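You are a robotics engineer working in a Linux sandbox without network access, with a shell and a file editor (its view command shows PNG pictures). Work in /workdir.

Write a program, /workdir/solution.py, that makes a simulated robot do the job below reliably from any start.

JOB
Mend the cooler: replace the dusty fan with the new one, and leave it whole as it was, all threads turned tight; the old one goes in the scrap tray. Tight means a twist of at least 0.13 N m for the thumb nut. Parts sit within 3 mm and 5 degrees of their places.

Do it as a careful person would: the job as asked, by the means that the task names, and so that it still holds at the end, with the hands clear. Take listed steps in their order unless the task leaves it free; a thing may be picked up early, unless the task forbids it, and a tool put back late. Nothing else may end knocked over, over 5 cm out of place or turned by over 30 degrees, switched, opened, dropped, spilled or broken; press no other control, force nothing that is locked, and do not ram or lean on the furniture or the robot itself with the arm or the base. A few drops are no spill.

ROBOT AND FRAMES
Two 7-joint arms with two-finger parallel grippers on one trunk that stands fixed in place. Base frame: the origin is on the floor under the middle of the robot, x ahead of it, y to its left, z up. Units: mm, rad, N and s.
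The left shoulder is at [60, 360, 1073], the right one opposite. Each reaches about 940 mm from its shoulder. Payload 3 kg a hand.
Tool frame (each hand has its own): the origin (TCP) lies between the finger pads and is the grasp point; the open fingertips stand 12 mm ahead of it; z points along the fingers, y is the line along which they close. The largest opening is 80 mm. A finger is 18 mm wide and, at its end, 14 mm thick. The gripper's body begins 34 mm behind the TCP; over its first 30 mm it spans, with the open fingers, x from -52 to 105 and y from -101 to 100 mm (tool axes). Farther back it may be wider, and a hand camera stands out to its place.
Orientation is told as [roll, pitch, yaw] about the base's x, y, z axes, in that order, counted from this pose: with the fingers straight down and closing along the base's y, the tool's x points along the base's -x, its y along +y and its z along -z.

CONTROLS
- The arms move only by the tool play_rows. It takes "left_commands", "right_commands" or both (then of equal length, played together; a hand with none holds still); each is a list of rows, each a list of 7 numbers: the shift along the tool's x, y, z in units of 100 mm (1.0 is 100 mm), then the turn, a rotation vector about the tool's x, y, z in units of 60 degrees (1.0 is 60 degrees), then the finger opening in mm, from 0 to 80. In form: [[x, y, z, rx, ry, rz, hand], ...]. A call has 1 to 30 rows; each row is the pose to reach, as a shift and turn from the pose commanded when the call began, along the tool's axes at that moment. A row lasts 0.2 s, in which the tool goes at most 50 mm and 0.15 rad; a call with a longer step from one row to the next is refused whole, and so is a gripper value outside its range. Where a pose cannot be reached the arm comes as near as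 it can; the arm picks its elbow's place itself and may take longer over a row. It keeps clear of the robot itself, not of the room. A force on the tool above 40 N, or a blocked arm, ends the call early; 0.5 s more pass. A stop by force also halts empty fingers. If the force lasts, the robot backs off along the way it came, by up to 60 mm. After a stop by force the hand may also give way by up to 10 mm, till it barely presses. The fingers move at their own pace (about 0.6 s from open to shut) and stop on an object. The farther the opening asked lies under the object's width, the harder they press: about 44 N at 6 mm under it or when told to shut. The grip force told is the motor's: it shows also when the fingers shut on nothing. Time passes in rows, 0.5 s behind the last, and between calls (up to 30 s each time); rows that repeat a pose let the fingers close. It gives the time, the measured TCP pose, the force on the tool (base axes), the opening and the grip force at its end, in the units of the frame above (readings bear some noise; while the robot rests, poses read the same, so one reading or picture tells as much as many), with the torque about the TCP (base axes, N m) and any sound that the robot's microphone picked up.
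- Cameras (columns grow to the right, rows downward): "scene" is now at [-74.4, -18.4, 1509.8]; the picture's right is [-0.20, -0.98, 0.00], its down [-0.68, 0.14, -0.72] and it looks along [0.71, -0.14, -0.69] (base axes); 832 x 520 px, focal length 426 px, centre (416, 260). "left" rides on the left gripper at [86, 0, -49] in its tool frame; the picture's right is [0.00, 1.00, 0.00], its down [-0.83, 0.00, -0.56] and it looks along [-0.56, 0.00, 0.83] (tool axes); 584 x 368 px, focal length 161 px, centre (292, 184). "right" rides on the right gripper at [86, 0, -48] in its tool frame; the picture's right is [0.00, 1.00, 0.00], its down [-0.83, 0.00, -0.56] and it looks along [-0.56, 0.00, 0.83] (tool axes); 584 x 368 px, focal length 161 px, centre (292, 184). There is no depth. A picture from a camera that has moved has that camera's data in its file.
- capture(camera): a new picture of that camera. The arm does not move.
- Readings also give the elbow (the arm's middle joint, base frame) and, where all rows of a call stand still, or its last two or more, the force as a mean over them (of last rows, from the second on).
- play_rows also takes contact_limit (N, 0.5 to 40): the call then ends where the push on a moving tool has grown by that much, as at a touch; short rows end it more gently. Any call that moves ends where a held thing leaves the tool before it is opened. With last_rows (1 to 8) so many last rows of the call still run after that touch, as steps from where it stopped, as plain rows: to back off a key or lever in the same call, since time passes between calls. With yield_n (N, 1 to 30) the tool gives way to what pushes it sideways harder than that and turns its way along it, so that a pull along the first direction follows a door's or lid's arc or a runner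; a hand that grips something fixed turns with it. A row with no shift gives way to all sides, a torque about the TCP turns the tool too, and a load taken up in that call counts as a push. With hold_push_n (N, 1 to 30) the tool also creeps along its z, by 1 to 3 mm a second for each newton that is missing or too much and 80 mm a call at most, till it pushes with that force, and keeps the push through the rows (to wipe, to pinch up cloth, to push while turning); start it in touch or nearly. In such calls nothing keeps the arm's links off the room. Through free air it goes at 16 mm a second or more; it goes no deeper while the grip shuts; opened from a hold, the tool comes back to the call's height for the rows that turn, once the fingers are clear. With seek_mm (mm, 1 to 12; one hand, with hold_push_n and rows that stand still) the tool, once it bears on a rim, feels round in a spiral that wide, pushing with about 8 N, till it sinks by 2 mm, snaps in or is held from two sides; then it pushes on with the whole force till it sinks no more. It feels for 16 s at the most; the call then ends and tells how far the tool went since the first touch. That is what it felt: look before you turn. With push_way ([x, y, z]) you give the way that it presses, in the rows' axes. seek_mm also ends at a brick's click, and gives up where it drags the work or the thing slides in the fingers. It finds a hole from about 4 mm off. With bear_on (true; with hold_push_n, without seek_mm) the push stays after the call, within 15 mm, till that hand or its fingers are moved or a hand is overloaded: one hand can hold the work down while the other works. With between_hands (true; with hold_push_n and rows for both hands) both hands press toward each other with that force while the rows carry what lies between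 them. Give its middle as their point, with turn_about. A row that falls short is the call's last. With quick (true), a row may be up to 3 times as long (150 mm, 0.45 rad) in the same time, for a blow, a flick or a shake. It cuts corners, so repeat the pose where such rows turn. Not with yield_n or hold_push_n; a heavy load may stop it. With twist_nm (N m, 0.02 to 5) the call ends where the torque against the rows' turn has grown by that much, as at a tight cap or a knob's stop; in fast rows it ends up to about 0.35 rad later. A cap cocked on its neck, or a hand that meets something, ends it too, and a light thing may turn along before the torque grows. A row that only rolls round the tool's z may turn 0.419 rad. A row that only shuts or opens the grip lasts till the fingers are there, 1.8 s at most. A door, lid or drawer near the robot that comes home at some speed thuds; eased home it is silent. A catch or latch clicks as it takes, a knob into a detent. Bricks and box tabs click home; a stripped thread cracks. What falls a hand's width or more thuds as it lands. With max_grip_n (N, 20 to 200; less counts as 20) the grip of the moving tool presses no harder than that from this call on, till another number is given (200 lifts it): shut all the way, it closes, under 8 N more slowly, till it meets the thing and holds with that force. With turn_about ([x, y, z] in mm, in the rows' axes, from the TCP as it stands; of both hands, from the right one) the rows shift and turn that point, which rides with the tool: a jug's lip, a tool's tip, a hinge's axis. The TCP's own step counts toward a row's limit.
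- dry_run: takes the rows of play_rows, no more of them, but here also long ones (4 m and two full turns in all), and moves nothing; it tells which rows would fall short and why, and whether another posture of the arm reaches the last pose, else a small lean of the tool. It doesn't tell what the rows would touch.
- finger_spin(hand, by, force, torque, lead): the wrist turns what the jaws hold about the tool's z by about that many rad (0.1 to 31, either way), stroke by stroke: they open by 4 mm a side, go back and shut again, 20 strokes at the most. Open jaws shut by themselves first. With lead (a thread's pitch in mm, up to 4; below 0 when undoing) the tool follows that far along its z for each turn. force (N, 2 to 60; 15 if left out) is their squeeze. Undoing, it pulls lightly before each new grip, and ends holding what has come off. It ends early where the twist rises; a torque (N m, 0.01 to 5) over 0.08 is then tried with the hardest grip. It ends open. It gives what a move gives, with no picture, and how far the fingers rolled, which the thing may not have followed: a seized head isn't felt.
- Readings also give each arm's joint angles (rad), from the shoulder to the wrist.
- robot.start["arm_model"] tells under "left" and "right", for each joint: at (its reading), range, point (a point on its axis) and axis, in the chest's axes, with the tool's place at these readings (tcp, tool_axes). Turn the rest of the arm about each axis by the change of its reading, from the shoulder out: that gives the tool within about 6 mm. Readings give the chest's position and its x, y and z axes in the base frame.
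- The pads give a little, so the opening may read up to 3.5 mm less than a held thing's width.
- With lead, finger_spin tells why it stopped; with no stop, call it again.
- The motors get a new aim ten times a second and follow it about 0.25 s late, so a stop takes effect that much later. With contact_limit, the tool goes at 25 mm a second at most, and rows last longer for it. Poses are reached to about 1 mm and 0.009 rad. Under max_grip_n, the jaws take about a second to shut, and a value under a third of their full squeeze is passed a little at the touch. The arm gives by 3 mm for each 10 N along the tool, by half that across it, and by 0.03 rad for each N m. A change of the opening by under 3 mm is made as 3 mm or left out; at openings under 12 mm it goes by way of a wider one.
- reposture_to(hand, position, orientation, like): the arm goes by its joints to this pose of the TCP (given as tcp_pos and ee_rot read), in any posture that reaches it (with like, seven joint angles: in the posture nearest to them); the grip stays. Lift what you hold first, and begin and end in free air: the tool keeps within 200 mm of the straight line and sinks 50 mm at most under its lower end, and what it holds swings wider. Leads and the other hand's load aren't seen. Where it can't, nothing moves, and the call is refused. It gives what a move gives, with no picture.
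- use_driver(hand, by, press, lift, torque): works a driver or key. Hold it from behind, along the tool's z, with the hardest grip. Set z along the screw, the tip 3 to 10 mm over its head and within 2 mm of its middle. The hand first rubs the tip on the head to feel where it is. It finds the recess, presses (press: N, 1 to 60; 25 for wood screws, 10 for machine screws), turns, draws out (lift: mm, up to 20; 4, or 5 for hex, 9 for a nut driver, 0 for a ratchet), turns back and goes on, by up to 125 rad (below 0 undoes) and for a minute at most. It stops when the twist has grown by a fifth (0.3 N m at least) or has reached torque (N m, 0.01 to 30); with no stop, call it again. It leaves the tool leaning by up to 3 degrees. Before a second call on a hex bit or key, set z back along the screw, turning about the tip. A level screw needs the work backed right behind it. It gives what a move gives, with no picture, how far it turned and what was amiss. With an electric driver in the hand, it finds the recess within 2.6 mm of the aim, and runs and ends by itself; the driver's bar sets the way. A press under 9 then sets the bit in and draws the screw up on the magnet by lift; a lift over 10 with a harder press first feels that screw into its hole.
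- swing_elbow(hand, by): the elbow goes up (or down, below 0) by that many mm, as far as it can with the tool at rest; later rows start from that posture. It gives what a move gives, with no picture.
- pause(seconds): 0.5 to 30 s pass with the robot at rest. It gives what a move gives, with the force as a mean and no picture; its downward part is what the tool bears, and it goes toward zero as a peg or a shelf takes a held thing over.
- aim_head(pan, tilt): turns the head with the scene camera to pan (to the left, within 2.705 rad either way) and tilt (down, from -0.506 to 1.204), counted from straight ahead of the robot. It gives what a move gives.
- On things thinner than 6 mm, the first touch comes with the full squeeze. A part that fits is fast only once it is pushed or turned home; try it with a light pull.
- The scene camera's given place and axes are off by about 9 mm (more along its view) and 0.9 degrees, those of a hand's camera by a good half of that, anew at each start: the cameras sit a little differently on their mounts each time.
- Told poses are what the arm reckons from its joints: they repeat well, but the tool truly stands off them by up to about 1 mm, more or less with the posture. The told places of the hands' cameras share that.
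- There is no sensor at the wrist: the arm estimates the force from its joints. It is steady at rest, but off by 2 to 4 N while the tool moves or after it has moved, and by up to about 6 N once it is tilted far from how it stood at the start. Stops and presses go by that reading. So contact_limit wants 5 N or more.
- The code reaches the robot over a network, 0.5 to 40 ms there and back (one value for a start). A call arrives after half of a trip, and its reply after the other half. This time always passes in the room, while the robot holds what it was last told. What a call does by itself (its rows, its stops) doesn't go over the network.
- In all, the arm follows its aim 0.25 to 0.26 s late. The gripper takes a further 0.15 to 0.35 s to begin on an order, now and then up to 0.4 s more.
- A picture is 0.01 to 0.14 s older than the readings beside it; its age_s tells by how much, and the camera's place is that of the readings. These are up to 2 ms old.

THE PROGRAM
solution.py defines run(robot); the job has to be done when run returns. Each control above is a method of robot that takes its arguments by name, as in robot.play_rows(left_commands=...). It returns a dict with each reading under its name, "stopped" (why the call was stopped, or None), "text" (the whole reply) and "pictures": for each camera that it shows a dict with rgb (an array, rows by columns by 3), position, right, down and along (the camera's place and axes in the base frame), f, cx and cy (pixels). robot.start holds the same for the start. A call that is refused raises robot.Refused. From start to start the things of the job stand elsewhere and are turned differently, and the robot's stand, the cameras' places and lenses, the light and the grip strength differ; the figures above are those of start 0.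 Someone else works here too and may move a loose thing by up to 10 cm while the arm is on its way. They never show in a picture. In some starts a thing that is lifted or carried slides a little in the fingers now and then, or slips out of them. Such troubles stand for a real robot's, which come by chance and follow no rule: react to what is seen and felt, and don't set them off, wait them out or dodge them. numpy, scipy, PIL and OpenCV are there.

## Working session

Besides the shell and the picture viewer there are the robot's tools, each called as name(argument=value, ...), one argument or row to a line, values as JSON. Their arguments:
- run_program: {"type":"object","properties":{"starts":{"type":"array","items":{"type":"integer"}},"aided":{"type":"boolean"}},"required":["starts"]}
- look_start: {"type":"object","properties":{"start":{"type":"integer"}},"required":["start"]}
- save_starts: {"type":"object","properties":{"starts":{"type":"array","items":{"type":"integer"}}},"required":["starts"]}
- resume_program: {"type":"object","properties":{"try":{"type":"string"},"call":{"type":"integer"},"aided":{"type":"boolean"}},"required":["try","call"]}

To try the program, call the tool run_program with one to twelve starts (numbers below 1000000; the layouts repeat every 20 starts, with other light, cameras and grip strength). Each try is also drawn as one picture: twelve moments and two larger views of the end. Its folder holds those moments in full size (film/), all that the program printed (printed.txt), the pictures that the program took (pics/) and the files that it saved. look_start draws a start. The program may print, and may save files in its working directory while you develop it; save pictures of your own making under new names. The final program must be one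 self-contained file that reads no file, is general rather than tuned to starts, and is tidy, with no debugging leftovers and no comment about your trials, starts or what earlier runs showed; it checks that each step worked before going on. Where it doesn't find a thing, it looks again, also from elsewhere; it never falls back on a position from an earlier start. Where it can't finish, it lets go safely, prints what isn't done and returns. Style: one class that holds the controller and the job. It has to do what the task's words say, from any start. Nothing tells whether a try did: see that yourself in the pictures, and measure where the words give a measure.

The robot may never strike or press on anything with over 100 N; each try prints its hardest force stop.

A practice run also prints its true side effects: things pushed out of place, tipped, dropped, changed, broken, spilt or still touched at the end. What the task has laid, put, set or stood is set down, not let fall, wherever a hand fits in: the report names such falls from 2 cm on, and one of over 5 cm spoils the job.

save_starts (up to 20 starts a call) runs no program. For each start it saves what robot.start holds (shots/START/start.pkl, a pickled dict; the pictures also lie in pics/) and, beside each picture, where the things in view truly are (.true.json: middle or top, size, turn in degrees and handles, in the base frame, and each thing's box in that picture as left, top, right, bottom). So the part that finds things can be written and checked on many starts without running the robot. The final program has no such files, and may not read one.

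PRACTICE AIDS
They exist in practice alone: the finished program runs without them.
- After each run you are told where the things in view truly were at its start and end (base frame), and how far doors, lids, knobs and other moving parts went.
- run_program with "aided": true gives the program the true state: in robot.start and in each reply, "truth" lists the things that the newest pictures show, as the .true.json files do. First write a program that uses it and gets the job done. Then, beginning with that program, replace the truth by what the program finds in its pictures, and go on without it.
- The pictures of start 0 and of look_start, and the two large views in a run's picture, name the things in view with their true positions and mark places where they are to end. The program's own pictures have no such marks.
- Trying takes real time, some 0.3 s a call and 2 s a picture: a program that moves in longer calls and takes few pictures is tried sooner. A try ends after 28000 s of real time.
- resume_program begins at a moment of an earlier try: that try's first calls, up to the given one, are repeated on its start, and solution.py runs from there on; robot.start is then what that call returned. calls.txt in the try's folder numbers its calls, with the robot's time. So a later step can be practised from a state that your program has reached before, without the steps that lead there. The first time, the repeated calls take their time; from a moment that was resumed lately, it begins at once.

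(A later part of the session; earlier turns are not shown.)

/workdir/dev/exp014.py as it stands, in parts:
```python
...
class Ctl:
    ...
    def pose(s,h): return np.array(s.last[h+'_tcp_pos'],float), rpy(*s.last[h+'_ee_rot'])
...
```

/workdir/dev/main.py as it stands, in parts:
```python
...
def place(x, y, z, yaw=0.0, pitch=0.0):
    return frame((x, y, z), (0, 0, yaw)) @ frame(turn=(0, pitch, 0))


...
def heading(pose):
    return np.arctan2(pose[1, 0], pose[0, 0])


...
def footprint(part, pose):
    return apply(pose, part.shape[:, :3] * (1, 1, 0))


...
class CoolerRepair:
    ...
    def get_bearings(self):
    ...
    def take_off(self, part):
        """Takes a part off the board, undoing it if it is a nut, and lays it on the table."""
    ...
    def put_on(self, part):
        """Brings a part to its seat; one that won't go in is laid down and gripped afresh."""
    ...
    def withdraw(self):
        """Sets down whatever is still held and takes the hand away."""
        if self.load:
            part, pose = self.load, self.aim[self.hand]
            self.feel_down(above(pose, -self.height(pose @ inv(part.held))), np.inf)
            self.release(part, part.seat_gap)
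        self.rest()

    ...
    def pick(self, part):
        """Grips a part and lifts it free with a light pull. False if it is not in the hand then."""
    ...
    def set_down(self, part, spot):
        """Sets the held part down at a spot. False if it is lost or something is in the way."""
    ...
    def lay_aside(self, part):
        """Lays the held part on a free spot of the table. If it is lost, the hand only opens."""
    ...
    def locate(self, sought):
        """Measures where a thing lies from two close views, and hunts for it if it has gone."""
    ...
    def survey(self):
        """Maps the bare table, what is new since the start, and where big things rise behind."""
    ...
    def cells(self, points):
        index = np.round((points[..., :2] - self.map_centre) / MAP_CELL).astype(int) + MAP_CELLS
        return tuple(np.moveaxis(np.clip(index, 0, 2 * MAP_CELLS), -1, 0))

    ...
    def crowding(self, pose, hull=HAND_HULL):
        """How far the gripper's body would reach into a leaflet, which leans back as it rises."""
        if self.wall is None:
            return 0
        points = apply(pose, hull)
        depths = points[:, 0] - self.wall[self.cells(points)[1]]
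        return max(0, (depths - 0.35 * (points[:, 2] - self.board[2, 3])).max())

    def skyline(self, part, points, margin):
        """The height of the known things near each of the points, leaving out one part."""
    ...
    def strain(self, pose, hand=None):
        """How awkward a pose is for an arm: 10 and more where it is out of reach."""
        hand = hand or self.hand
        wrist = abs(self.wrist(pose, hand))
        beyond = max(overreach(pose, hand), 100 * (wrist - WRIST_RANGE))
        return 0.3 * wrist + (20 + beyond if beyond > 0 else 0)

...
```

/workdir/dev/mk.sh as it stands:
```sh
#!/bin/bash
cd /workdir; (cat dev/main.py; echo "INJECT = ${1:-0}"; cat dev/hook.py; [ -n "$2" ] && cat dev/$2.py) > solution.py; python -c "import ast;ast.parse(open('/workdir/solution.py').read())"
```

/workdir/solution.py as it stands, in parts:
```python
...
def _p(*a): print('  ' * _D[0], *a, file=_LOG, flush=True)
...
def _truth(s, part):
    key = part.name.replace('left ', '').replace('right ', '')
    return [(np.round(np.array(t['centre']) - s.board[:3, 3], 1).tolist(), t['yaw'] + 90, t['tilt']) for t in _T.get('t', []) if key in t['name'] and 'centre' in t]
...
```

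```bash
cd /workdir; sed -n 420,820p dev/main.py
```

```text
        steps += [(f"tighten the {nut.name}", self.screw_on, nut) for nut in self.nuts[::-1]]
        steps += [("check the whole", self.inspect)]
        try:
            while steps:
                _, action, *arguments = steps[0]
                action(*arguments)
                steps.pop(0)
            print("Done: the cooler has its new fan and the dusty one lies in the scrap tray.")
        except (RuntimeError, self.robot.Refused) as trouble:
            print(f"Stopped: {trouble}. Not done: {'; '.join(step[0] for step in steps)}.")
        try:
            self.withdraw()
        except (RuntimeError, self.robot.Refused) as trouble:
            print(f"The hand is not back at rest: {trouble}.")

    def get_bearings(self):
        self.hand = "left"
        self.change_to("right")
        self.find_board()
        self.calibrate()
        for part in (*self.nuts, self.bar, self.pipe, self.old_fan):
            part.pose = self.board @ part.seat
        view = self.survey()
        for sought in (self.tray, self.new_fan):
            self.hunt(sought, view)

    def take_off(self, part):
        """Takes a part off the board, undoing it if it is a nut, and lays it on the table."""
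        self.survey()
        for _ in range(TRIES):
            self.locate(part)
            if self.lies_free(part):
                return
            if self.pick(part):
                self.lay_aside(part)
        raise RuntimeError(f"the {part.name} would not come off")

    def scrap(self, part):
        self.survey()
        for _ in range(TRIES):
            self.locate(self.tray)
            self.locate(part)
            if self.in_tray(part):
                return
            if self.pick(part):
                spots = [self.tray.pose @ place(0, 0, TRAY_FLOOR, turn - heading(part.held))
                         for turn in self.tray.turns]
                spot = min(spots, key=lambda pose: self.strain(pose @ part.held))
                if self.hand != "right" or not self.set_down(part, spot):
                    self.lay_aside(part)
        raise RuntimeError(f"the {part.name} did not get into the tray")

    def put_on(self, part):
        """Brings a part to its seat; one that won't go in is laid down and gripped afresh."""
        self.survey()
        for _ in range(TRIES):
            self.locate(part)
            if self.seated(part, part.thread):
                return
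            if self.pick(part) and not (self.true_hold and self.insert(part)):
                self.lay_aside(part)
        raise RuntimeError(f"the {part.name} would not go into its place")

    def screw_on(self, nut):
        for _ in range(3):
            self.put_on(nut)
            tight = self.reach_for(nut, STROKE / 2) and self.tighten(nut)
            self.locate(nut)
            if tight and self.seated(nut):
                return
            if tight:
                self.take_off(nut)
        raise RuntimeError(f"the {nut.name} did not come tight")

    def inspect(self):
        for part in (*self.nuts, self.pipe, self.new_fan):
            self.locate(part)
            if not self.seated(part):
                raise RuntimeError(f"the {part.name} is out of its place")
        if trace(self.look(), HUB, self.new_fan.pose, 2).quality < 0.3:
            raise RuntimeError("the new fan lies upside down")
        self.scrap(self.old_fan)

    def withdraw(self):
        """Sets down whatever is still held and takes the hand away."""
        if self.load:
            part, pose = self.load, self.aim[self.hand]
            self.feel_down(above(pose, -self.height(pose @ inv(part.held))), np.inf)
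            self.release(part, part.seat_gap)
        self.rest()

    def seated(self, part, rise=0):
        shift, turn = between(self.board @ part.seat, part.pose)
        turned = min(abs((turn[2] + same + pi) % (2 * pi) - pi) for same in part.turns)
        return (norm(shift[:2]) < 2.7 and -1.8 < shift[2] < rise + 1.8 and is_level(part)
                and (turned < 0.06 or part.thread > 0))

    def lies_free(self, part):
        return not self.skyline(part, footprint(part, part.pose), 0).any()

    def in_tray(self, part):
        points = apply(inv(self.tray.pose) @ part.pose, part.shape[:, :3])
        return (abs(points) < TRAY[:, :3].max(0)).all()

    # ----------------------------------------------------------------------------------- handling

    def choose_grip(self, part):
        """The hand, turn, grip, width and opening that suit a part best as it lies."""
        if part.seat is not None and self.seated(part, part.thread):
            off = heading(part.pose) - heading(self.board)
            turn = max(part.turns, key=lambda turn: np.cos(off + turn))
            return "right", turn, *part.grips[0], part.seat_gap

        options = []
        for hand, turn, (grip, width), spare, lift in product(SHOULDERS, part.turns, part.grips,
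                                                              (16, 7), (0, 3.5, 6.5)):
            grip, gap = above(grip, lift), min(width + spare, 80)
            main = width == part.grips[0][1]
            if lift > 0 and (part.tumbled and main or grip[2, 3] - FINGERTIP > part.top - 2.9):
                continue
            pose = part.pose @ place(0, 0, 0, turn) @ grip
            askew, pose = abs(pose[2, 1]), unrolled(pose)
            clash = self.clash(part, pose, gap)
            failures = sum(3 + 6 * (gap == tried and pose[2, 3] < failed[2, 3] + 2)
                           for failed, tried in self.failed_grips
                           if apart(pose, failed) < 5 and abs(pose[:2, 1] @ failed[:2, 1]) > 0.9)
            cost = (self.strain(pose, hand) + 15 * (hand != "right") + self.crowding(pose)
                    + 3 * (clash > 0) + 4 * clash + failures + 4 * askew
                    + 2.5 * (not main) + (spare < 16) + lift / 3)
            options.append((cost, hand, turn, grip, width, gap))
        return min(options, key=lambda option: option[0])[1:]

    def reach_for(self, part, roll=0.0):
        """Brings the open fingers down round a part. False if they meet something on the way."""
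        hand, turn, part.held, self.load_width, gap = self.choose_grip(part)
        part.pose = part.pose @ place(0, 0, 0, turn)
        pose = part.pose @ part.held @ place(0, 0, 0, roll)
        self.change_to(hand)
        hover = self.clear_of_things(above(pose, 20), gap)
        self.travel(hover, gap)
        self.settle(hover)
        if self.move([pose], step=3, contact_limit=8):
            return True
        self.failed_grips.append((pose, gap))
        self.move([hover], step=10)
        return False

    def pick(self, part):
        """Grips a part and lifts it free with a light pull. False if it is not in the hand then."""
        threaded = part.thread > 0 and self.seated(part, part.thread)
        if threaded and self.seated(part):
            part.pose[2, 3] = (self.board @ part.seat)[2, 3]
        if not self.reach_for(part, -STROKE / 2 * threaded):
            if part.thread and not threaded and len(self.failed_grips) % 2 == 0:
                self.drag(part)
            return False
        gap = self.jaws[self.hand]
        if threaded:
            self.turn_nut(part, 1, self.strokes_to(part, part.thread) + 7)
            self.move([self.aim[self.hand] @ place(0, 0, 0, STROKE / 2)])
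        self.set_jaws(0)
        self.load, main = part, self.load_width == part.grips[0][1]
        self.true_hold = main and self.hand == "right" and is_level(part) and self.lies_free(part)
        felt = self.reading[self.hand + "_width"] + 1
        if not self.true_hold and 0.7 < felt / self.load_width < 1.3:
            self.load_width = felt
        if self.holding() and (not self.true_hold or self.check_hold(part)):
            lifted = self.move([above(self.aim[self.hand], 8)], step=1.5, contact_limit=8)
            if lifted and self.holding():
                if part.tumbled and main:
                    part.held = TIPPING
                return True
        self.failed_grips.append((part.pose @ part.held, gap))
        self.release(part, gap)
        return False

    def drag(self, nut):
        """Presses on a nut that the fingers can't get round, and draws it to more open ground."""
        lane = list(product(range(10, 50, 5), (-9, 0, 9), (0,)))
        way = min((place(*nut.pose[:3, 3], yaw) for yaw in ALL_ROUND),
                  key=lambda pose: self.skyline(nut, apply(pose, lane), 0).sum())[:3, 0]
        presses = [place(*nut.pose[:3, 3], yaw) @ place(0, 0, nut.top + FINGERTIP)
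                   for yaw in ALL_ROUND]
        press = min(presses, key=lambda pose: self.strain(pose) + self.crowding(pose)
                    + self.clash(nut, pose, 0))
        hover = self.clear_of_things(above(press, 10), 0)
        self.travel(hover, 0)
        if abs(self.feel_down(press, np.inf)) < 4:
            self.move([frame(28 * way) @ self.aim[self.hand]], step=2, hold_push_n=10)
            nut.pose = frame(28 * way) @ nut.pose
        self.move([above(self.aim[self.hand], 30)], step=10)

    def check_hold(self, part):
        """Works out how a part lies in the shut fingers, which centre it and square it up."""
        shift, _ = between(part.pose @ part.held, self.told())
        part.held = part.held @ place(shift[0], 0, shift[2])
        expected = self.told() @ inv(part.held)
        pose, quality = fit([self.look()], part.shape, expected, (3, 3, 0.01, 1e-4, 1e-4, 0.01))
        return quality > 0.35 and apart(pose, expected) < 2.5

    def check_slide(self, part):
        """Looks whether the held part has slid towards the fingertips, and allows for that."""
        expected = self.told() @ inv(part.held)
        pose, quality = best_fit([self.look()], part.shape,
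                                 [above(expected, -slide) for slide in range(0, 11, 2)],
                                 (0.1, 0.3, 1, 1e-4, 1e-4, 0.003))
        slide = expected[2, 3] - pose[2, 3]
        if quality > GOOD_FIT and slide > 2:
            part.held = above(part.held, slide)

    def holding(self):
        if self.load and abs(self.reading[self.hand + "_width"] - self.load_width + 1) > 2.5:
            part, self.load = self.load, None
            pose = self.told() @ inv(part.held)
            pose = place(*pose[:3, 3], heading(pose))
            fall = np.median(self.clearance(part, footprint(part, pose), 0))
            part.pose = above(pose, -max(0, fall))
        return self.load is not None

    def release(self, part, gap):
        part.pose, self.load = self.told() @ inv(part.held), None
        self.set_jaws(gap)
        self.move([above(self.aim[self.hand], 30)], step=10)

    def carry(self, part, target):
        """Carries a part to a place over the target, only as high as things on the way ask."""
        hull = np.vstack([footprint(part, inv(part.held)), HAND_HULL])
        hands = self.sweep(self.route(self.aim[self.hand], target @ part.held, hull), 15)
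        spare = 10 if is_level(part) or part.thread else 20
        needs = [pose[2, 3] + spare - self.clearance(part, apply(pose, hull), 20, floor=16).min()
                 for pose in hands]
        path = [above(pose, max(needs[max(0, k - 1):k + 2]) - pose[2, 3])
                for k, pose in enumerate(hands)]
        arrived = self.move(path, step=20)
        if self.holding() and arrived and self.true_hold:
            self.check_slide(part)
        return self.holding() and arrived

    def feel_down(self, pose, slow):
        """Lowers the hand till it bears on something; gives its height over the pose then."""
        height = self.aim[self.hand][2, 3] - pose[2, 3]
        pose = above(self.aim[self.hand], -height)
        while height > -5:
            steps = []
            while height > -5 and len(steps) < 30:
                height -= 4 if height > slow + 4 else 1.5
                steps.append((above(pose, height), self.jaws[self.hand]))
            if not self.play(steps, contact_limit=7):
                break
        return self.told()[2, 3] - pose[2, 3]

    def set_down(self, part, spot):
        """Sets the held part down at a spot. False if it is lost or something is in the way."""
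        if not self.carry(part, spot):
            return False
        gap = self.feel_down(spot @ part.held, 8)
        if not self.holding() or gap > 12:
            return False
        self.release(part, min(self.load_width + 12, 80))
        return True

    def lay_aside(self, part):
        """Lays the held part on a free spot of the table. If it is lost, the hand only opens."""
        tried = []
        while self.holding():
            if len(tried) == 4:
                raise RuntimeError(f"the {part.name} could not be laid down")
            tried.append(self.free_spot(part, tried))
            self.set_down(part, tried[-1])

    def insert(self, part):
        """Lowers the held part into its seat, trying round about if it stays up on the pins."""
        seat = above(self.board @ part.seat, part.thread)
        if not self.carry(part, seat):
            return False
        for x, y in PECKS[:7 if part.rock > 0.01 else None]:
            pose = seat @ place(x * part.play, y * part.play, 0) @ part.held
            self.settle(above(pose, part.catch + 6))
            gap = self.feel_down(pose, np.inf)
            if not self.holding():
                return False
            if gap < 0.55 * part.catch:
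                if gap < -1.2:
                    self.move([above(pose, -0.5)])
                self.release(part, part.seat_gap)
                return True
            self.move([above(pose, part.catch + 6)], step=5)
        return False

    def strokes_to(self, nut, rise):
        now = between(self.board @ nut.seat, nut.pose)[0][2]
        return round(abs(rise - now) / PITCH * 2 * pi / STROKE)

    def turn_nut(self, nut, way, strokes):
        """Turns a nut by short strokes that keep the fingers off the bar: way 1 undoes it."""
        seat, squeeze = self.board @ nut.seat, 12 if way > 0 else 15
        for _ in range(0, strokes, 3):
            start, steps, rise = self.aim[self.hand], [], 0
            for _ in range(3):
                now = between(seat, nut.pose)[0][2]
                lead = np.clip(now + way * PITCH * STROKE / 2 / pi, 0, nut.thread) - now
                steps += [(start @ place(0, 0, rise + lead * k / 3, way * STROKE * k / 3), squeeze)
                          for k in range(4)]
                rise, nut.pose = rise + lead, above(nut.pose, lead)
                steps += [(start @ place(0, 0, rise, way * STROKE * k / 3), nut.seat_gap)
                          for k in range(3, -1, -1)]
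            if not self.play(steps):
                raise RuntimeError(f"the hand met something while it turned the {nut.name}")

    def tighten(self, nut):
        """Runs a nut down, then turns it till the wrist feels the twist. True if it did."""
        self.turn_nut(nut, -1, self.strokes_to(nut, 0) - 4)
        start, tight = self.aim[self.hand], False
        for twist in [TIGHT[0]] * 18 + [TIGHT[1]] * 3:
            self.move([start])
            self.reading = self.robot.finger_spin(hand=self.hand, by=STROKE, force=25,
                                                  torque=twist, lead=PITCH)
            self.adopt_reading()
            tight = "rose to the torque" in (self.reading["stopped"] or "")
            if tight:
                break
        self.move([above(self.aim[self.hand], 30)], step=10)
        return tight

    # -------------------------------------------------------------------------------------- sight

    def look(self):
        """A picture of the working hand's camera, with that hand masked out."""
        picture = self.robot.capture(camera=self.hand)["pictures"][self.hand]
        axes = Rotation.from_matrix(np.array([picture[k] for k in ("right", "down", "along")]).T)
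        view = SimpleNamespace(
            rgb=np.asarray(picture["rgb"], np.float32), focal=picture["f"],
            camera=frame(picture["position"], axes.as_rotvec()) @ self.mount[self.hand],
            centre=np.array([picture["cx"], picture["cy"]]) - 0.5,
            mask=np.ones(np.shape(picture["rgb"])[:2], np.uint8))
        half = self.reading[self.hand + "_width"] / 2
        hulls = [[(x, y, z) for x in (-22, 30) for y in (-104, 104) for z in (33, 45)]]
        for side in (-1, 1):
            hulls.append([(x, side * (half + y), z) for x in (-10, 10) for y in (0.5, 16)
                          for z in (-13, 12)])
            hulls.append([(x, side * (half + y), z) for x in (-13, 12)
                          for y, z in ((5, 5), (19, 5), (12, 45), (46, 45))])
        for hull in hulls:
            pixels = project(view, apply(self.told(), hull)).round().astype(np.int32)
            cv2.fillConvexPoly(view.mask, cv2.convexHull(pixels), 0)
        return view

    def look_from(self, pose, jaws=80):
        """A picture from a pose, or from the nearest one where the hand has room."""
        self.change_to("right")
        poses = (frame((*step, 0)) @ pose for step in SIDESTEPS)
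        free = next((other for other in poses
                     if overreach(other, "right") <= 0 and self.crowding(other) == 0), None)
        if free is None:
            raise RuntimeError("the hand has no room to look")
        jaws = jaws if apart(free, pose) == 0 else 80
        self.travel(self.clear_of_things(free, jaws), jaws)
        return self.look()

    def find_board(self):
        for x, y in OVERVIEWS:
            view = self.look_from(place(x, y, TABLE_GUESS + 260))
            guess = search(view, BOARD, (x + 120, y, TABLE_GUESS), 280,
                           np.arange(-0.6, 0.61, 0.1), 3, 1)[0]
            view = self.look_from(guess @ place(-20, -40, 160))
            poses = search(view, BOARD, guess[:3, 3], 45,
                           heading(guess) + np.arange(-0.12, 0.13, 0.04), 1.5, 2)
            pose, quality = best_fit([view], BOARD_MARKS, poses, (5, 5, 8, 0.02, 0.02, 0.05))
            if quality > GOOD_FIT:
                self.board = place(*pose[:2, 3], TABLE_GUESS, heading(pose))
                return
        raise RuntimeError("the cooler is not in sight")

    def calibrate(self):
        """Finds the board's pose and the camera's true seat on the hand, from views all round."""
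        views, traces = [], []
        for spot in CALIBRATION_VIEWS:
            view = self.look_from(self.board @ place(*spot))
            poses = [search(view, BOARD_MARKS, above(self.board, z)[:3, 3], 32,
                            heading(self.board) + np.array([-0.04, 0, 0.04]), 1, 1)[0]
                     for z in (-10, 0, 10)]
            pose, quality = best_fit([view], BOARD_MARKS, poses, (5, 5, 8, 0.02, 0.02, 0.05))
            if quality > GOOD_FIT:
                views.append(view)
                traces.append(trace(view, BOARD_MARKS, pose, 2))
        if len(views) < 5:
            raise RuntimeError("the cooler could not be measured")

        def residuals(x):
            error, board = frame(x[:3], x[3:6]), self.board @ place(*x[6:])
            trials = [SimpleNamespace(**{**vars(view), "camera": view.camera @ error})
                      for view in views]
            return np.concatenate([misfit(*pair, board) for pair in zip(trials, traces)])

        for outlier in (5, 1, 0.5, 0.5):
            step = solve(residuals, (5, 5, 8, 0.02, 0.02, 0.02, 8, 8, 5, 0.04), outlier)
            self.mount["right"] = self.mount["right"] @ frame(step[:3], step[3:6])
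            self.board = self.board @ place(*step[6:])
            for view in views:
                view.camera = view.camera @ frame(step[:3], step[3:6])
            if outlier < 5:
```

```bash
cd /workdir; sed -n 820,1190p dev/main.py
```

```text
            if outlier < 5:
                traces = [trace(view, BOARD_MARKS, self.board, 2) for view in views]
        if np.median([edges.quality for edges in traces]) < GOOD_FIT:
            raise RuntimeError("the views of the cooler do not agree")

    def locate(self, sought):
        """Measures where a thing lies from two close views, and hunts for it if it has gone."""
        ruled_out = []
        for attempt in range(TRIES):
            hand, turn, grip, _, gap = self.choose_grip(sought)
            pose = sought.pose @ place(0, 0, 0, turn) @ grip
            pose = place(*pose[:3, 3], heading(pose) if hand == "right" else 0)
            views = [self.look_from(pose @ place(50, 0, 55), max(gap, 50)),
                     self.look_from(above(pose, 30), max(gap, 50))]
            pose, quality = self.measure(sought, sought.shape, sought.pose, views)
            if sought.thread:
                pose, quality = self.examine_nut(sought, pose, quality, views)
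            if quality > GOOD_FIT:
                shifted, sought.pose = apart(pose, sought.pose) > 8, pose
                if not shifted or hand != "right":
                    return
            else:
                ruled_out += [(sought.pose, sought.shape)] * (attempt > 0)
                self.hunt(sought, views[0], ruled_out)
        raise RuntimeError(f"the {sought.name} could not be measured")

    def measure(self, sought, shape, near, views):
        """Fits a thing near a pose: level if that is borne out, else leaning."""
        edges, level = shape, place(*near[:3, 3], heading(near))
        spread = [5, 5, 2, sought.rock, sought.rock, 1e-4 if sought.thread else 0.1]
        if sought is self.bar and self.seated(sought):
            # The studs fill the bar's holes, and without these its height can't be told.
            edges, spread[2], level[2, 3] = BAR_OUTLINE, 0.01, (self.board @ sought.seat)[2, 3]
        yaws = [heading(self.board)] if sought.thread else np.add.outer(
            sought.likenesses, heading(level) + np.arange(-2, 3) * 0.15).ravel()
        found = search(views[0], edges, level[:3, 3], 12, yaws, 1, 1)[0]
        starts = [level] + [found @ place(0, 0, 0, turn) for turn in sought.likenesses]
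        pose, quality = best_fit(views, edges, starts, spread)
        if quality < SURE_FIT:
            leaning, leaning_quality = fit_leaning(views, shape, found, spread[5])
            if leaning_quality > max(SURE_FIT, quality + 0.08):
                return leaning, leaning_quality
        return pose, quality

    def examine_nut(self, nut, pose, quality, views):
        """Unless a nut clearly stands upright, looks from overhead too and tells how it lies."""
        fits, twin = [(pose, quality, UPRIGHT)], self.twin(nut).pose
        on_stud = apart(pose, self.board @ nut.seat) < 3
        if quality < (GOOD_FIT if on_stud else 0.85) or apart(pose, twin) < 8:
            middle = brass_middle(views, above(nut.pose, 8)[:3, 3])
            near = place(*middle - (0, 0, 7), heading(self.aim["right"]))
            if apart(near, nut.pose) < 25 and -6 < self.height(near) < 45:
                steep = [self.look_from(near @ place(86, 0, 65), 50), views[0]]
                lying = search(steep[0], LYING_NUT, middle - (0, 0, 9), 8,
                               np.arange(56) * pi / 28, 0.7, 1)
                leaning = [place(*middle, yaw, lean) @ place(0, 0, -8)
                           for yaw, lean in product(ALL_ROUND, (0.3, 0.6))]
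                fits += [(*self.measure(nut, NUT, near, views), UPRIGHT),
                         (*self.measure(nut, UPENDED_NUT, near, views), UPENDED)]
                for shape, poses, lie, rock in ((LYING_NUT, lying, LYING, 0.002),
                                                    (NUT, leaning, UPRIGHT, 0.15)):
                    pose, quality = best_fit(steep, shape, poses, (5, 5, 5, rock, rock, 0.1))
                    fits.append((pose, 0.85 * quality, lie))
        pose, quality, lie = max((result for result in fits if apart(result[0], twin) >= 8),
                                 key=lambda result: result[1], default=(pose, 0, UPRIGHT))
        if pose[2, 2] < np.cos(0.17):
            away = np.arctan2(-pose[1, 2], -pose[0, 2])
            pose, lie = place(*apply(pose, (0, 0, 8)) - (0, 0, 9), away), LEANING
        if quality > GOOD_FIT:
            vars(nut).update(lie)
        return pose, quality

    def hunt(self, sought, view, ruled_out=()):
        """Looks for a thing in a picture, then from one lookout after the other."""
        near, span = (self.board, 330) if sought.pose is None else (sought.pose, 130)
        lookouts = sorted((self.board @ place(*spot) for spot in LOOKOUTS),
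                          key=lambda pose: apart(pose, near))
        finds = []
        if sought is self.bar:
            view, span = self.survey(), 200
            finds += self.spot_streaks(sought)
        for count, lookout in enumerate([None] + lookouts):
            if lookout is not None:
                view, near, span = self.look_from(lookout), lookout, 200
            finds += (self.spot_nuts(sought, view) if sought.thread
                      else self.spot_edges(sought, view, near, span))
            for pose, quality, lie in sorted(finds, key=lambda find: -find[1]):
                if quality > max(0.75 - 0.05 * count, 0.55) and not any(
                        apart(pose, other) < 12 and shape is lie["shape"]
                        for other, shape in ruled_out):
                    vars(sought).update(lie, pose=pose)
                    return
        raise RuntimeError(f"the {sought.name} is not in sight")

    def spot_edges(self, sought, view, near, span):
        """Where a thing may lie in a view, how well it fits there, and in which posture."""
        def possible(points):
            # Any straight edge looks much like the bar, so it is sought where something is new.
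            return self.changed[self.cells(points)] if sought is self.bar else 1

        for lie, z in product(sought.postures, (0, 14, 26)):
            shape, yaws = lie["shape"], np.arange(0, 2 * pi / len(lie["turns"]), 0.11)
            for pose in search(view, shape, (*near[:2, 3], self.board[2, 3] + z), span, yaws,
                               max(1.5, span / 130), 3, possible):
                pose, quality = fit([view], shape, pose, (5, 5, 0.1, 0.002, 0.002, 0.1))
                stale = 1 - np.mean(possible(apply(pose, shape[:, :3])))
                yield pose, quality - 0.3 * stale - 0.1 * lie["tumbled"], lie

    def spot_streaks(self, bar):
        """Where something new has the bar's size: on the grey table its edges hardly show."""
        for outline in cv2.findContours(self.changed, cv2.RETR_LIST, cv2.CHAIN_APPROX_NONE)[0]:
            middle, sides, degrees = cv2.minAreaRect(outline)
            x, y = self.map_centre + (np.array(middle[::-1]) - MAP_CELLS) * MAP_CELL
            pose = place(x, y, self.board[2, 3], pi / 2 * (sides[1] > sides[0]) - np.radians(degrees))
            if (70 < max(sides) * MAP_CELL < 115 and min(sides) * MAP_CELL < 48
                    and self.crowding(pose, [(0, 0, 0)]) < 15):
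                yield from ((pose, 0.74 - apart(pose, bar.pose) / 4000, lie) for lie in bar.postures)

    def spot_nuts(self, nut, view):
        """Where brass of a nut's size lies in a view, other than at the second nut."""
        twin = above(self.twin(nut).pose, 7)[:3, 3]
        for outline in brass_patches(view):
            slope = np.r_[(outline.mean(0) - view.centre) / view.focal, 1]
            ray, eye = view.camera[:3, :3] @ slope / norm(slope), view.camera[:3, 3]
            distance = (self.board[2, 3] + 9 - eye[2]) / min(ray[2], -0.1)
            area = cv2.contourArea(outline) * (distance / view.focal) ** 2 / norm(slope) ** 3
            pose = place(*(eye + distance * ray)[:2], self.board[2, 3])
            if (120 < area < 600 and norm(np.cross(twin - eye, ray)) > 10
                    and self.crowding(pose, [(0, 0, 0)]) < 15):
                yield pose, 1 - apart(pose, nut.pose) / 800, UPRIGHT

    def twin(self, nut):
        return next(other for other in self.nuts if other is not nut)

    # ---------------------------------------------------------------------------------- the table

    def survey(self):
        """Maps the bare table, what is new since the start, and where big things rise behind."""
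        view = self.look_from(self.board @ place(-60, 0, 260), 14)
        self.map_centre, self.failed_grips = self.board[:2, 3], []
        image, mask = plan_view(view, self.map_centre, self.board[2, 3], MAP_CELLS, MAP_CELL)
        tones = cv2.GaussianBlur(tone(image), (0, 0), 1)
        brightness = tones.mean(2)
        border = apply(self.board, box(-120, 60, -170, 100, 0, DARK)[:, :3])
        table = np.median(tones[self.cells(border)], 0)
        hue = norm(tones - brightness[..., None] - table + table.mean(), axis=2)
        plain = (mask > 0) & (hue < 0.12) & (norm(np.gradient(brightness), axis=0) < 0.035)
        _, labels = cv2.connectedComponents(cv2.erode(plain.astype(np.uint8), np.ones((3, 3))))
        sizes = np.bincount(labels[self.cells(border)], minlength=labels.max() + 1)
        bare = (labels > 0) & (sizes[labels] > 10)
        self.room = cv2.distanceTransform(bare.astype(np.uint8), cv2.DIST_L2, 5) * MAP_CELL

        self.first_tones = tones if self.first_tones is None else self.first_tones
        change = tones - self.first_tones
        change = norm(change - np.median(change[self.cells(border)], 0), axis=2)
        self.changed = cv2.dilate(np.uint8(change > 0.2), np.ones((5, 5)))

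        big = cv2.morphologyEx((~bare).astype(np.uint8), cv2.MORPH_OPEN, np.ones((15, 15)))
        big[:MAP_CELLS + int(70 / MAP_CELL)] = 0
        _, labels = cv2.connectedComponents(big)
        big *= np.isin(labels, labels[-1])
        big = cv2.dilate(big, np.ones((1, 9)))
        rows = np.where(big.any(0), big.argmax(0), 3 * MAP_CELLS)
        self.wall = self.map_centre[0] + (rows - MAP_CELLS) * MAP_CELL
        return view

    def cells(self, points):
        index = np.round((points[..., :2] - self.map_centre) / MAP_CELL).astype(int) + MAP_CELLS
        return tuple(np.moveaxis(np.clip(index, 0, 2 * MAP_CELLS), -1, 0))

    def height(self, pose):
        return pose[2, 3] - self.board[2, 3]

    def crowding(self, pose, hull=HAND_HULL):
        """How far the gripper's body would reach into a leaflet, which leans back as it rises."""
        if self.wall is None:
            return 0
        points = apply(pose, hull)
        depths = points[:, 0] - self.wall[self.cells(points)[1]]
        return max(0, (depths - 0.35 * (points[:, 2] - self.board[2, 3])).max())

    def skyline(self, part, points, margin):
        """The height of the known things near each of the points, leaving out one part."""
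        blocks = [(self.board, *fixture) for fixture in FIXTURES]
        blocks += [(other.pose, other.shape[:, :2].min(0), other.shape[:, :2].max(0),
                    self.height(other.pose) + other.top)
                   for other in self.things if other is not part and other.pose is not None]
        tops = np.zeros(len(points))
        for origin, low, high, top in blocks:
            local = apply(inv(origin), points)[:, :2]
            near = ((local + margin > low) & (local - margin < high)).all(1)
            tops = np.maximum(tops, near * top)
        return tops

    def clearance(self, part, points, margin, floor=0):
        tops = np.maximum(self.skyline(part, points, margin), floor)
        return points[:, 2] - self.board[2, 3] - tops

    def clash(self, part, pose, opening):
        """How deep the hand at a pose would stand in known things other than the part."""
        tips, body = (np.clip(-self.clearance(part, apply(pose, points), 1), 0, 10)
                      for points in (fingertips(opening), HAND_HULL))
        return tips.mean() + body.max()

    def clear_of_things(self, pose, opening):
        """A hand's pose, raised as far as its fingers and body need to pass over what is known."""
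        points = apply(pose, np.vstack([fingertips(opening), HAND_HULL]))
        return above(pose, max(0, 4 - self.clearance(None, points, 6).min()))

    def free_spot(self, part, tried):
        """A nearby place on the bare table with room for the held part and the hand."""
        now = self.told() @ inv(part.held)
        steps = np.arange(-400, 401, 10)
        spots = np.stack(np.meshgrid(steps, steps), -1).reshape(-1, 2) + self.map_centre

        def awkwardness(yaw):
            pose = place(*now[:3, 3], yaw)
            return max(1.9, abs(self.wrist(pose @ part.held, self.hand)),
                       abs(self.wrist(pose @ part.grips[0][0], "right")))

        first = pi / 2 - heading(part.held) if part.tumbled else heading(now)
        for yaw in sorted(first + ALL_ROUND, key=awkwardness):
            level = place(0, 0, self.board[2, 3], yaw)
            hull = apply(level @ part.held, np.vstack([fingertips(self.load_width + 6), HAND_HULL]))
            outline = np.vstack([footprint(part, level)[::3], hull[hull[:, 2] < level[2, 3] + 25]])
            room = self.room[self.cells(spots[:, None] + outline[:, :2])].min(1)
            reach = norm(spots + (level @ part.held)[:2, 3] - SHOULDERS["right"], axis=1)
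            cost = (norm(spots - now[:2, 3], axis=1) - 6 * np.minimum(room, 22 + 20 * part.tumbled)
                    + 3 * np.maximum(0, abs(reach - 530) - 180))
            for k in np.argsort(cost):
                spot = frame((*spots[k], 0)) @ level
                hand = spot @ part.held
                if (room[k] > 6 and self.strain(hand) < 10 and reach[k] < REACH[1] - 20
                        and hand[1, 3] > SHOULDERS["right"][1] + 30 and self.crowding(hand) == 0
                        and not self.skyline(part, footprint(part, spot), 15).any()
                        and self.clearance(part, apply(hand, HAND_HULL), 25).min() > 5
                        and all(apart(spot, other) > 50 for other in tried)):
                    return spot
        raise RuntimeError(f"the table has no room for the {part.name}")

    # ------------------------------------------------------------------------------------- motion

    def told(self):
        turn = Rotation.from_euler("xyz", self.reading[self.hand + "_ee_rot"])
        return frame(self.reading[self.hand + "_tcp_pos"], turn.as_rotvec())

    def adopt_reading(self):
        self.aim[self.hand] = self.told()
        self.jaws[self.hand] = min(80, self.reading[self.hand + "_width"])

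    def wrist(self, pose, hand):
        """How far a pose turns the wrist from the middle of its range."""
        x, y = pose[:2, 3] - SHOULDERS[hand]
        middle = np.arctan2(y, x) + MIRROR[hand] * WRIST_MIDDLE
        return (heading(pose) - middle + pi) % (2 * pi) - pi

    def strain(self, pose, hand=None):
        """How awkward a pose is for an arm: 10 and more where it is out of reach."""
        hand = hand or self.hand
        wrist = abs(self.wrist(pose, hand))
        beyond = max(overreach(pose, hand), 100 * (wrist - WRIST_RANGE))
        return 0.3 * wrist + (20 + beyond if beyond > 0 else 0)

    def spell(self, pose):
        """A pose as x, y, z, yaw and pitch, with the yaw unwound as the wrist will have it."""
        x, y = pose[:2, 3] - SHOULDERS[self.hand]
        yaw = np.arctan2(y, x) + MIRROR[self.hand] * WRIST_MIDDLE + self.wrist(pose, self.hand)
        return np.array([*pose[:3, 3], yaw, -np.arcsin(pose[2, 0])])

    def play(self, steps, **limits):
        """Plays (pose, opening) steps as one call. True if it ran to its end."""
        start, rows = self.aim[self.hand] @ DOWN, []
        for pose, jaws in steps:
            shift, turn = between(start, pose @ DOWN)
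            rows.append([*shift / 100, *turn * 3 / pi, jaws])
        rows = np.round(rows, 3)
        self.reading = self.robot.play_rows(**{self.hand + "_commands": rows.tolist()}, **limits)
        aim = start @ frame(rows[-1, :3] * 100, rows[-1, 3:6] * pi / 3) @ DOWN
        if self.reading["stopped"]:
            aim[2, 3] = self.told()[2, 3]
        shift, turn = between(aim, self.told())
        arrived = norm(shift) < 3 and norm(turn) < 0.05
        self.aim[self.hand], self.jaws[self.hand] = aim if arrived else self.told(), rows[-1, 6]
        return arrived and not self.reading["stopped"]

    def set_jaws(self, opening):
        self.play([(self.aim[self.hand], opening)])

    def sweep(self, corners, step):
        """Poses a step or a short turn apart, on straight lines through the corners."""
        rows = [self.spell(corners[0])]
        for end in map(self.spell, corners[1:]):
            way = end - rows[-1]
            count = int(np.ceil(max(norm(way[:3]) / step, norm(way[3:]) / 0.13) - 1e-3))
            rows += list(np.linspace(rows[-1], end, count + 1)[1:])
        return [place(*row) for row in rows]

    def route(self, start, end, hull=HAND_HULL):
        """The corners of a way between two poses, drawn back where it would brush a leaflet."""
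        routes = []
        for back in range(0, 200, 20):
            limit = max(start[0, 3], end[0, 3]) - back
            bends = [frame((min(0, limit - pose[0, 3]), 0, 0)) @ pose for pose in (start, end)]
            depths = [self.crowding(pose, hull) for pose in self.sweep([start, *bends, end], 15)]
            routes.append((max(depths), back, [start, *bends, end]))
            if max(depths) <= max(depths[0], depths[-1]):
                break
        return min(routes)[2]

    def move(self, poses, step=45, jaws=None, rests=0, **limits):
        """Goes through the poses in straight lines. True if it got to the last."""
        rows = self.sweep([self.aim[self.hand], *poses], step)
        steps = [(row, self.jaws[self.hand] if jaws is None else jaws)
                 for row in (rows[1:] or rows) + rows[-1:] * rests]
        return all(self.play(steps[k:k + 30], **limits) for k in range(0, len(steps), 30))

    def travel(self, pose, jaws):
        """Takes the empty hand to a pose by way of a safe height, and lets it come to rest."""
        for safe in (70, 130):
            start = self.aim[self.hand]
            if safe > 70 or apart(start, pose) > 8 or np.cos(heading(start) - heading(pose)) < 0.7:
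                ends = [above(end, max(0, safe - self.height(end))) for end in (start, pose)]
                if not self.move(self.route(*ends), jaws=jaws) and self.reading["stopped"]:
                    continue
                self.raise_elbow()
            if self.move([pose], jaws=jaws, rests=2) or not self.reading["stopped"]:
                return
        raise RuntimeError("the arm met something on its way")

    def raise_elbow(self):
        """Sets the elbow upright again where turns of the wrist have made it lean aside."""
        pose, joints = self.aim[self.hand], self.reading[self.hand + "_joint angles"]
        x, y = pose[:2, 3] - SHOULDERS[self.hand]
        elbow = np.subtract(self.reading[self.hand + "_elbow"][:2], SHOULDERS[self.hand])
        if abs(elbow @ (-y, x)) > 25 * np.hypot(x, y):
            bearing, yaw = MIRROR[self.hand] * np.array([np.arctan2(y, x), self.spell(pose)[3]])
            upright = [bearing, joints[1], 0, joints[3], 0, joints[5], bearing - yaw]
            with suppress(self.robot.Refused):
                self.reading = self.robot.reposture_to(
                    hand=self.hand, position=pose[:3, 3].tolist(), like=list(map(float, upright)),
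                    orientation=Rotation.from_matrix(pose[:3, :3]).as_euler("xyz").tolist())

    def settle(self, pose):
        """Goes to a pose in free air and takes out the arm's small lag."""
        for _ in range(3):
            self.move([pose], step=10)
            shift, turn = between(self.aim[self.hand], self.told())
            if norm(shift) < 0.35 and norm(turn) < 0.004:
                return
            self.aim[self.hand] = self.aim[self.hand] @ frame(0.7 * shift, 0.7 * turn)
        self.move([pose], step=10)

    def rest(self):
        now = self.aim[self.hand]
        self.move([above(now, max(0, 150 - self.height(now)))])
        self.travel(place(*RESTS[self.hand]), 80)

    def change_to(self, hand):
        if hand != self.hand:
            self.rest()
            self.hand = hand


def run(robot):
    CoolerRepair(robot).run()
```

```bash
cd /workdir; cat dev/hook.py; echo ------; cat dev/test_bar.py; echo ------; cat dev/test_nut.py; echo -----; cat dev/ld.py; echo ----; cat dev/ev.py
```

```text
# ---- dev hook
import pickle as _pk, time as _tm, traceback as _tb
_LOG = open('log.txt', 'w'); _PICS = []; _D = [0]; _T = {}
np.set_printoptions(suppress=True, precision=2, linewidth=220)
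def _p(*a): print('  ' * _D[0], *a, file=_LOG, flush=True)
def _rel(s, T):
    sh, tu = between(s.board, T); return '(%.1f %.1f %.1f | %.1f %.1f %.1f)' % (*sh, *np.degrees(Rotation.from_rotvec(tu).as_euler('xyz')))
def _fmt(s, a):
    if isinstance(a, SimpleNamespace): return getattr(a, 'name', 'view')
    if isinstance(a, np.ndarray) and a.shape == (4, 4): return _rel(s, a)
    if isinstance(a, (float, np.floating)): return '%.2f' % a
    if isinstance(a, tuple): return ' '.join(_fmt(s, x) for x in a)
    if isinstance(a, list): return '[%d]' % len(a)
    return str(a)
def _truth(s, part):
    key = part.name.replace('left ', '').replace('right ', '')
    return [(np.round(np.array(t['centre']) - s.board[:3, 3], 1).tolist(), t['yaw'] + 90, t['tilt']) for t in _T.get('t', []) if key in t['name'] and 'centre' in t]
def _wrap(name, post=None):
    f = getattr(CoolerRepair, name)
    def g(s, *a, **k):
        _p('>', name, *[_fmt(s, x) for x in a], 't=%.0f' % s.reading['time_s']); _D[0] += 1
        try: r = f(s, *a, **k)
        finally: _D[0] -= 1
        if r is not None or post: _p('<', name, _fmt(s, r) if r is not None else '', post(s, *a) if post else '')
        return r
    setattr(CoolerRepair, name, g)
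for _n in 'take_off scrap put_on screw_on inspect withdraw pick set_down lay_aside insert tighten turn_nut free_spot'.split(): _wrap(_n)
_wrap('find_board', lambda s: (s.board[:3, 3], heading(s.board)))
_wrap('calibrate', lambda s: (s.board[:3, 3], round(heading(s.board), 4), s.mount['right'][:3, 3], between(np.eye(4), s.mount['right'])[1] * 100))
_wrap('locate', lambda s, p: (_rel(s, p.pose), _truth(s, p)))
_wrap('hunt', lambda s, p, *v: (_rel(s, p.pose), _truth(s, p)))
_wrap('reach_for', lambda s, p, *a: (s.hand, _rel(s, s.told())))
_wrap('check_hold', lambda s, p: (s.reading[s.hand + '_width'], s.reading[s.hand + '_finger_force'], _rel(s, s.told() @ inv(p.held))))
_wrap('examine_nut', lambda s, p, *a: ('up' if not p.tumbled else 'lying' if p.grips is LYING['grips'] else 'leaning' if len(p.turns) == 1 else 'upended'))
_wrap('drag', lambda s, p: '!! dragged')
_wrap('check_slide', lambda s, p: 'held z %.1f' % p.held[2, 3])
_sj0 = CoolerRepair.set_jaws
def _sj(s, o):
    _sj0(s, o)
    if o == 0: _p('shut', s.load_width, s.reading[s.hand + '_width'])
CoolerRepair.set_jaws = _sj
_route0 = CoolerRepair.route
def _route(s, a, b, *h):
    r = _route0(s, a, b, *h); back = max(a[0, 3] - r[1][0, 3], b[0, 3] - r[2][0, 3]); d = max(s.crowding(p, *h) for p in s.sweep(r, 15))
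    if back > 0 or d > 0: _p('!! route back %.0f depth %.0f' % (back, d), _rel(s, a), _rel(s, b))
    return r
CoolerRepair.route = _route
_wrap('feel_down', lambda s, *a: (_rel(s, s.told()), s.reading[s.hand + '_wrist_force'], s.reading[s.hand + '_width']))
_fit0 = fit; _S = [None]
def fit(views, shape, pose, spread):
    r = _fit0(views, shape, pose, spread)
    if _S[0]: _p('fit', [getattr(v, 'n', -1) for v in views], _rel(_S[0], r[0]), 'q %.2f' % r[1], 'lying' if shape is LYING_NUT else 'upended' if shape is UPENDED_NUT else '')
    return r
_look0 = CoolerRepair.look
def _look(s):
    v = _look0(s); v.n = len(_PICS)
    _PICS.append(dict(rgb=v.rgb.astype('u1'), mask=np.packbits(v.mask), camera=v.camera, focal=v.focal, centre=v.centre, told=s.told(), hand=s.hand, mount=s.mount[s.hand], board=s.board, width=s.reading[s.hand + '_width'], truth=_T.get('t'), poses={t.name: t.pose for t in s.things}, time=s.reading['time_s']))
    return v
CoolerRepair.look = _look
def _lean(o, hand):
    sh = np.array(SHOULDERS[hand]); x, y = np.array(o[hand + '_tcp_pos'][:2]) - sh
    return round((o[hand + '_elbow'][:2] - sh) @ (-y, x) / np.hypot(x, y)), o[hand + '_elbow'][1]
class _Robot:
    def __init__(s, r): s._r = r; s.start = r.start; s.Refused = r.Refused; s.n = 0
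    def __getattr__(s, name):
        f = getattr(s._r, name)
        def g(**k):
            o = f(**k); s.n += 1; t = o.get('truth')
            if t: _T['t'] = t if isinstance(t, list) else t['things']
            if name == 'reposture_to': _p('swing', _lean(s.last, k['hand']), '->', _lean(o, k['hand']), o['stopped'], 'tcp moved', np.round(np.array(o[k['hand'] + '_tcp_pos']) - s.last[k['hand'] + '_tcp_pos'], 1), 'dt %.1f' % (o['time_s'] - s.last['time_s']))
            if 'right_elbow' in o: s.last = o; _T['ey'] = min(_T.get('ey', 0), o['right_elbow'][1])
            if name == 'finger_spin': _p('spin', k['torque'], o['stopped'], o['right_ee_rot'], o['right_width'], [l[:90] for l in o['text'].split('\n') if 'roll' in l])
            elif o.get('stopped') and not ('contact_limit' in k and 'as much as was asked' in o['stopped']): _p('!! call', s.n, o['stopped'][:200])
            snd = [l for l in o['text'].split('\n') if 'sound' in l.lower() or 'heard' in l.lower() or 'thud' in l.lower()]
            if snd: _p('!! sound', s.n, snd)
            return o
        return g
_play0 = CoolerRepair.play
def _play(s, steps, **k):
    r = _play0(s, steps, **k)
    if not r and not s.reading['stopped']: _p('!! short', s.robot.n, _rel(s, steps[-1][0]), _rel(s, s.told()), s.reading[s.hand + '_joint angles'])
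    return r
CoolerRepair.play = _play
_DROP = {}; _RNG = np.random.default_rng(int(_tm.time() * 1000) % 2**31); _move0 = CoolerRepair.move; _carry0 = CoolerRepair.carry; _C = [None]
def _carry(s, part, target):
    key = (part.name, s.height(target) > 10)
    _C[0] = INJECT and _DROP.get(key, 0) < 1 and key
    try: return _carry0(s, part, target)
    finally: _C[0] = None
def _move(s, poses, step=45, **k):
    if not _C[0] or len(poses) < 5: return _move0(s, poses, step, **k)
    key, _C[0] = _C[0], None; _DROP[key] = _DROP.get(key, 0) + 1; play = s.play
    def cut(steps, **k):
        n = int(_RNG.integers(2, max(3, len(steps) - 2))); steps = [(p, j if i < n else s.load_width + 8) for i, (p, j) in enumerate(steps[:n + 2])]
        play(steps); s.reading[s.hand + '_width'] = 0; _p('!! DROP', key, _rel(s, steps[n][0] @ inv(s.load.held))); s.robot.capture(camera='right'); _p('   truth', _truth(s, s.load)); return False
    s.play = cut
    try: return _move0(s, poses, step, **k)
    finally: del s.play
CoolerRepair.move = _move; CoolerRepair.carry = _carry
def run(robot):
    c = CoolerRepair(_Robot(robot)); _S[0] = c; t0 = _tm.process_time()
    try: TEST(c) if 'TEST' in globals() else c.run()
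    except Exception: _p(_tb.format_exc()); print(_tb.format_exc()[-120:])
    _p('END t', c.reading['time_s'], 'cpu', _tm.process_time() - t0, 'calls', c.robot.n, 'pics', len(_PICS), 'elbow y', _T.get('ey'))
    _pk.dump(_PICS, open('views.pkl', 'wb'))
------

def tip_over(c, bar):
    """pinch the upright bar by its ends with the hand pitched, and let it go rolled by 70 degrees"""
    c.survey(); c.locate(bar)
    pose = min((bar.pose @ place(0, 0, 0, t) for t in (0, pi)), key=lambda p: abs(c.wrist(p, 'right') + 1))
    pose = place(*pose[:3, 3], heading(pose)); held = place(2, 0, 15.6, 0, .78)
    c.travel(above(pose @ held, 40), 80); c.settle(above(pose @ held, 15)); c.move([pose @ held], step=3, contact_limit=8); c.set_jaws(0)
    on = _RNG.random() < .65
    x, y = (_RNG.uniform(-70, -25), _RNG.uniform(-35, 25)) if on else (_RNG.uniform(-170, -125), _RNG.uniform(-60, 20))
    to = c.board @ place(x, y, 52 if on else 36, _RNG.uniform(-.5, .5) + pi * (_RNG.random() < .5 and x > -140), -.5)
    c.move([above(c.aim['right'], 90), above(to, 60), to], step=20); c.set_jaws(80); c.move([above(c.aim['right'], 50)])
    bar.pose = place(*to[:2, 3], c.board[2, 3] + 14 * on, heading(to)); _p('!! DROP bar (%.0f %.0f |' % (x, y))
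    c.look_from(c.board @ place(-20, -40, 150)); _p('!! LANDED', bar.name, _truth(c, bar))

def TEST(c):
    c.get_bearings()
    for nut in c.nuts: c.take_off(nut)
    c.take_off(c.bar)
    for k in range(4):
        try:
            tip_over(c, c.bar)
            for _ in range(TRIES):
                c.locate(c.bar)
                if is_level(c.bar) and c.lies_free(c.bar): _p('!! OK', int(_truth(c, c.bar)[0][2])); break
                if c.pick(c.bar): c.lay_aside(c.bar)
            else: raise RuntimeError('no')
        except RuntimeError as e: _p('!! FAIL', e); c.load = None; break
    c.withdraw()
------

def TEST(c):
    c.get_bearings(); nut = c.nuts[0]; c.take_off(nut); R = _RNG
    for k in range(9):
        c.survey(); c.locate(nut)
        if not c.pick(nut): continue
        over = k % 2
        x, y = (R.uniform(-70, 10), R.uniform(-40, 60)) if over else (R.uniform(-60, 40), R.uniform(85, 130))
        pose = c.board @ place(x, y, R.uniform(62, 68) if over else R.uniform(32, 50), R.uniform(1.0, 2.8), np.radians(R.uniform(42, 55)))
        pose = c.clear_of_things(c.board @ place(-21, -43, 40, 0.1) if k == 1 else pose, 26); c.move([above(c.aim[c.hand], 70), above(pose, 30), pose]); c.set_jaws(26); c.set_jaws(26); c.load = None
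        nut.pose = place(*pose[:2, 3], c.board[2, 3] + 14 * over); c.move([above(pose, 40)])
        _p('!! DROP', k, _rel(c, pose)); flip = k % 3 == 1
        try:
            for n in range(10):
                c.locate(nut)
                if not nut.tumbled and c.lies_free(nut): _p('!! STANDS after', n); break
                if 0 and nut.tumbled and len(nut.turns) == 1 and c.strain(nut.pose @ place(0, 0, 0, pi)) < 10:
                    flip = False; nut.pose = nut.pose @ place(0, 0, 0, pi); _p('!! FLIP'); nut.grips = [(place(0, 0, 17, 0, -.4) @ place(0, 0, 0), 18)] if 0 else nut.grips
                if c.pick(nut): c.lay_aside(nut)
            else: _p('!! NOT STANDING'); break
        except RuntimeError as e: _p('!! FAIL', e); break
    c.withdraw()
-----
import sys,re
for run in sys.argv[1:]:
    print('==',run); out=''; on=False
    for l in open(f'/workdir/runs/{run}/log.txt'):
        l=l.strip().replace('np.float64','')
        if l.startswith('!! DROP'): print(out) if on else 0; out=l[8:].split('|')[0].replace('clamp ','').replace('heat ','').replace('dusty ','')+') '; on=True
        elif l.startswith('!! LANDED'):
            t=re.search(r'\(\[(\S+), (\S+), (\S+)\], (\S+), (\S+?)\)',l); out+='-> (%.0f %.0f %.0f yaw %.0f TILT %.0f) '%tuple(map(float,t.groups())) if t else '-> ? '
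        elif l.startswith('extra'): out+='#'+l.split()[1]+' '
        elif l.startswith('!! short') or l.startswith('!! route') or 'left the tool' in l or 'sound' in l: pass
        elif l.startswith('!!'): out+=l[:(70 if 'call' in l or 'FAIL' in l else 22)]+'; '
        elif l.startswith('shut'): out+='w%.0f/%.0f '%tuple(map(float,l.split()[1:]))
        elif l.startswith('< hunt'): out+='H '
        elif l.startswith('< drag'): out+='DRAG '
        elif l.startswith('< examine') and 'nut' not in l: out+='E'+l.split(')')[-1]+' '
        elif l.startswith('< locate'): out+='L '
        elif l.startswith('< pick True'): out+='P '
        elif 'False' in l: out+=l.split()[1][:5]+'F '
        elif 'Error' in l: out+=l
    print(out)
----
import sys,re,glob
for run in sorted(glob.glob('/workdir/runs/%s_*'%sys.argv[1])):
    out=[]; step=''
    for l in open(run+'/log.txt'):
        top=l.startswith(' >'); l=l.strip()
        if re.match(r'> (take_off|scrap|put_on|inspect)',l): step=' '.join(l.split()[1:-1]); new=True
        e=None
        if l.startswith('!! route') or l.startswith('!! short'): continue
        if 'left the tool' in l: e='SLIP'
        elif l.startswith('!!'): e=l[3:90]
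        elif l.startswith('< hunt') and step: e='H'
        elif l.startswith('< examine') and ('lying' in l or 'upended' in l or 'leaning' in l): e=l.split(')')[-1].strip()
        elif l.startswith('<') and ' False' in l: e=l.split()[1]+'F'
        elif 'Error' in l: e=l
        if e:
            if new: out.append('['+step+']'); new=False
            out.append(e)
    print(run.split('_start')[1],' '.join(out))
```

```bash
cd /workdir; cat > dev/test_bar2.py <<'EOF'

def shift_bar(c, bar):
    c.survey(); c.locate(bar); old = bar.pose.copy()
    if not c.pick(bar): return
    best = None
    for _ in range(400):
        a, r = _RNG.uniform(0, 2 * pi), _RNG.uniform(25, 100)
        spot = place(old[0, 3] + r * np.cos(a), old[1, 3] + r * np.sin(a), c.board[2, 3], heading(bar.pose) + _RNG.uniform(-.7, .7))
        hand = spot @ bar.held
        if c.room[c.cells(footprint(bar, spot))].min() > 4 and c.strain(hand) < 10 and c.crowding(hand) == 0 and not c.skyline(bar, footprint(bar, spot), 12).any(): best = spot; break
    if best is None: c.lay_aside(bar); return
    c.set_down(bar, best); _p('!! DROP moved (%.0f %.0f |' % (r, np.degrees(heading(best) - heading(old))))
    bar.pose = old

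def TEST(c):
    c.get_bearings()
    for nut in c.nuts: c.take_off(nut)
    c.take_off(c.bar)
    for k in range(4):
        try:
            shift_bar(c, c.bar); c.survey()
            c.locate(c.bar); t = _truth(c, c.bar)[0]
            _p('!! OK %.1f %s' % (norm(c.bar.pose[:2, 3] - c.board[:2, 3] - t[0][:2]), c.bar.tumbled))
        except RuntimeError as e: _p('!! FAIL', e); c.load = None; break
    c.put_on(c.bar)
    c.withdraw()
EOF
awk 'length>100{print FILENAME": "FNR}' dev/main.py; dev/mk.sh 0 test_bar; wc -l solution.py
```

```text
dev/main.py: 933
dev/main.py: 936
1320 solution.py
```

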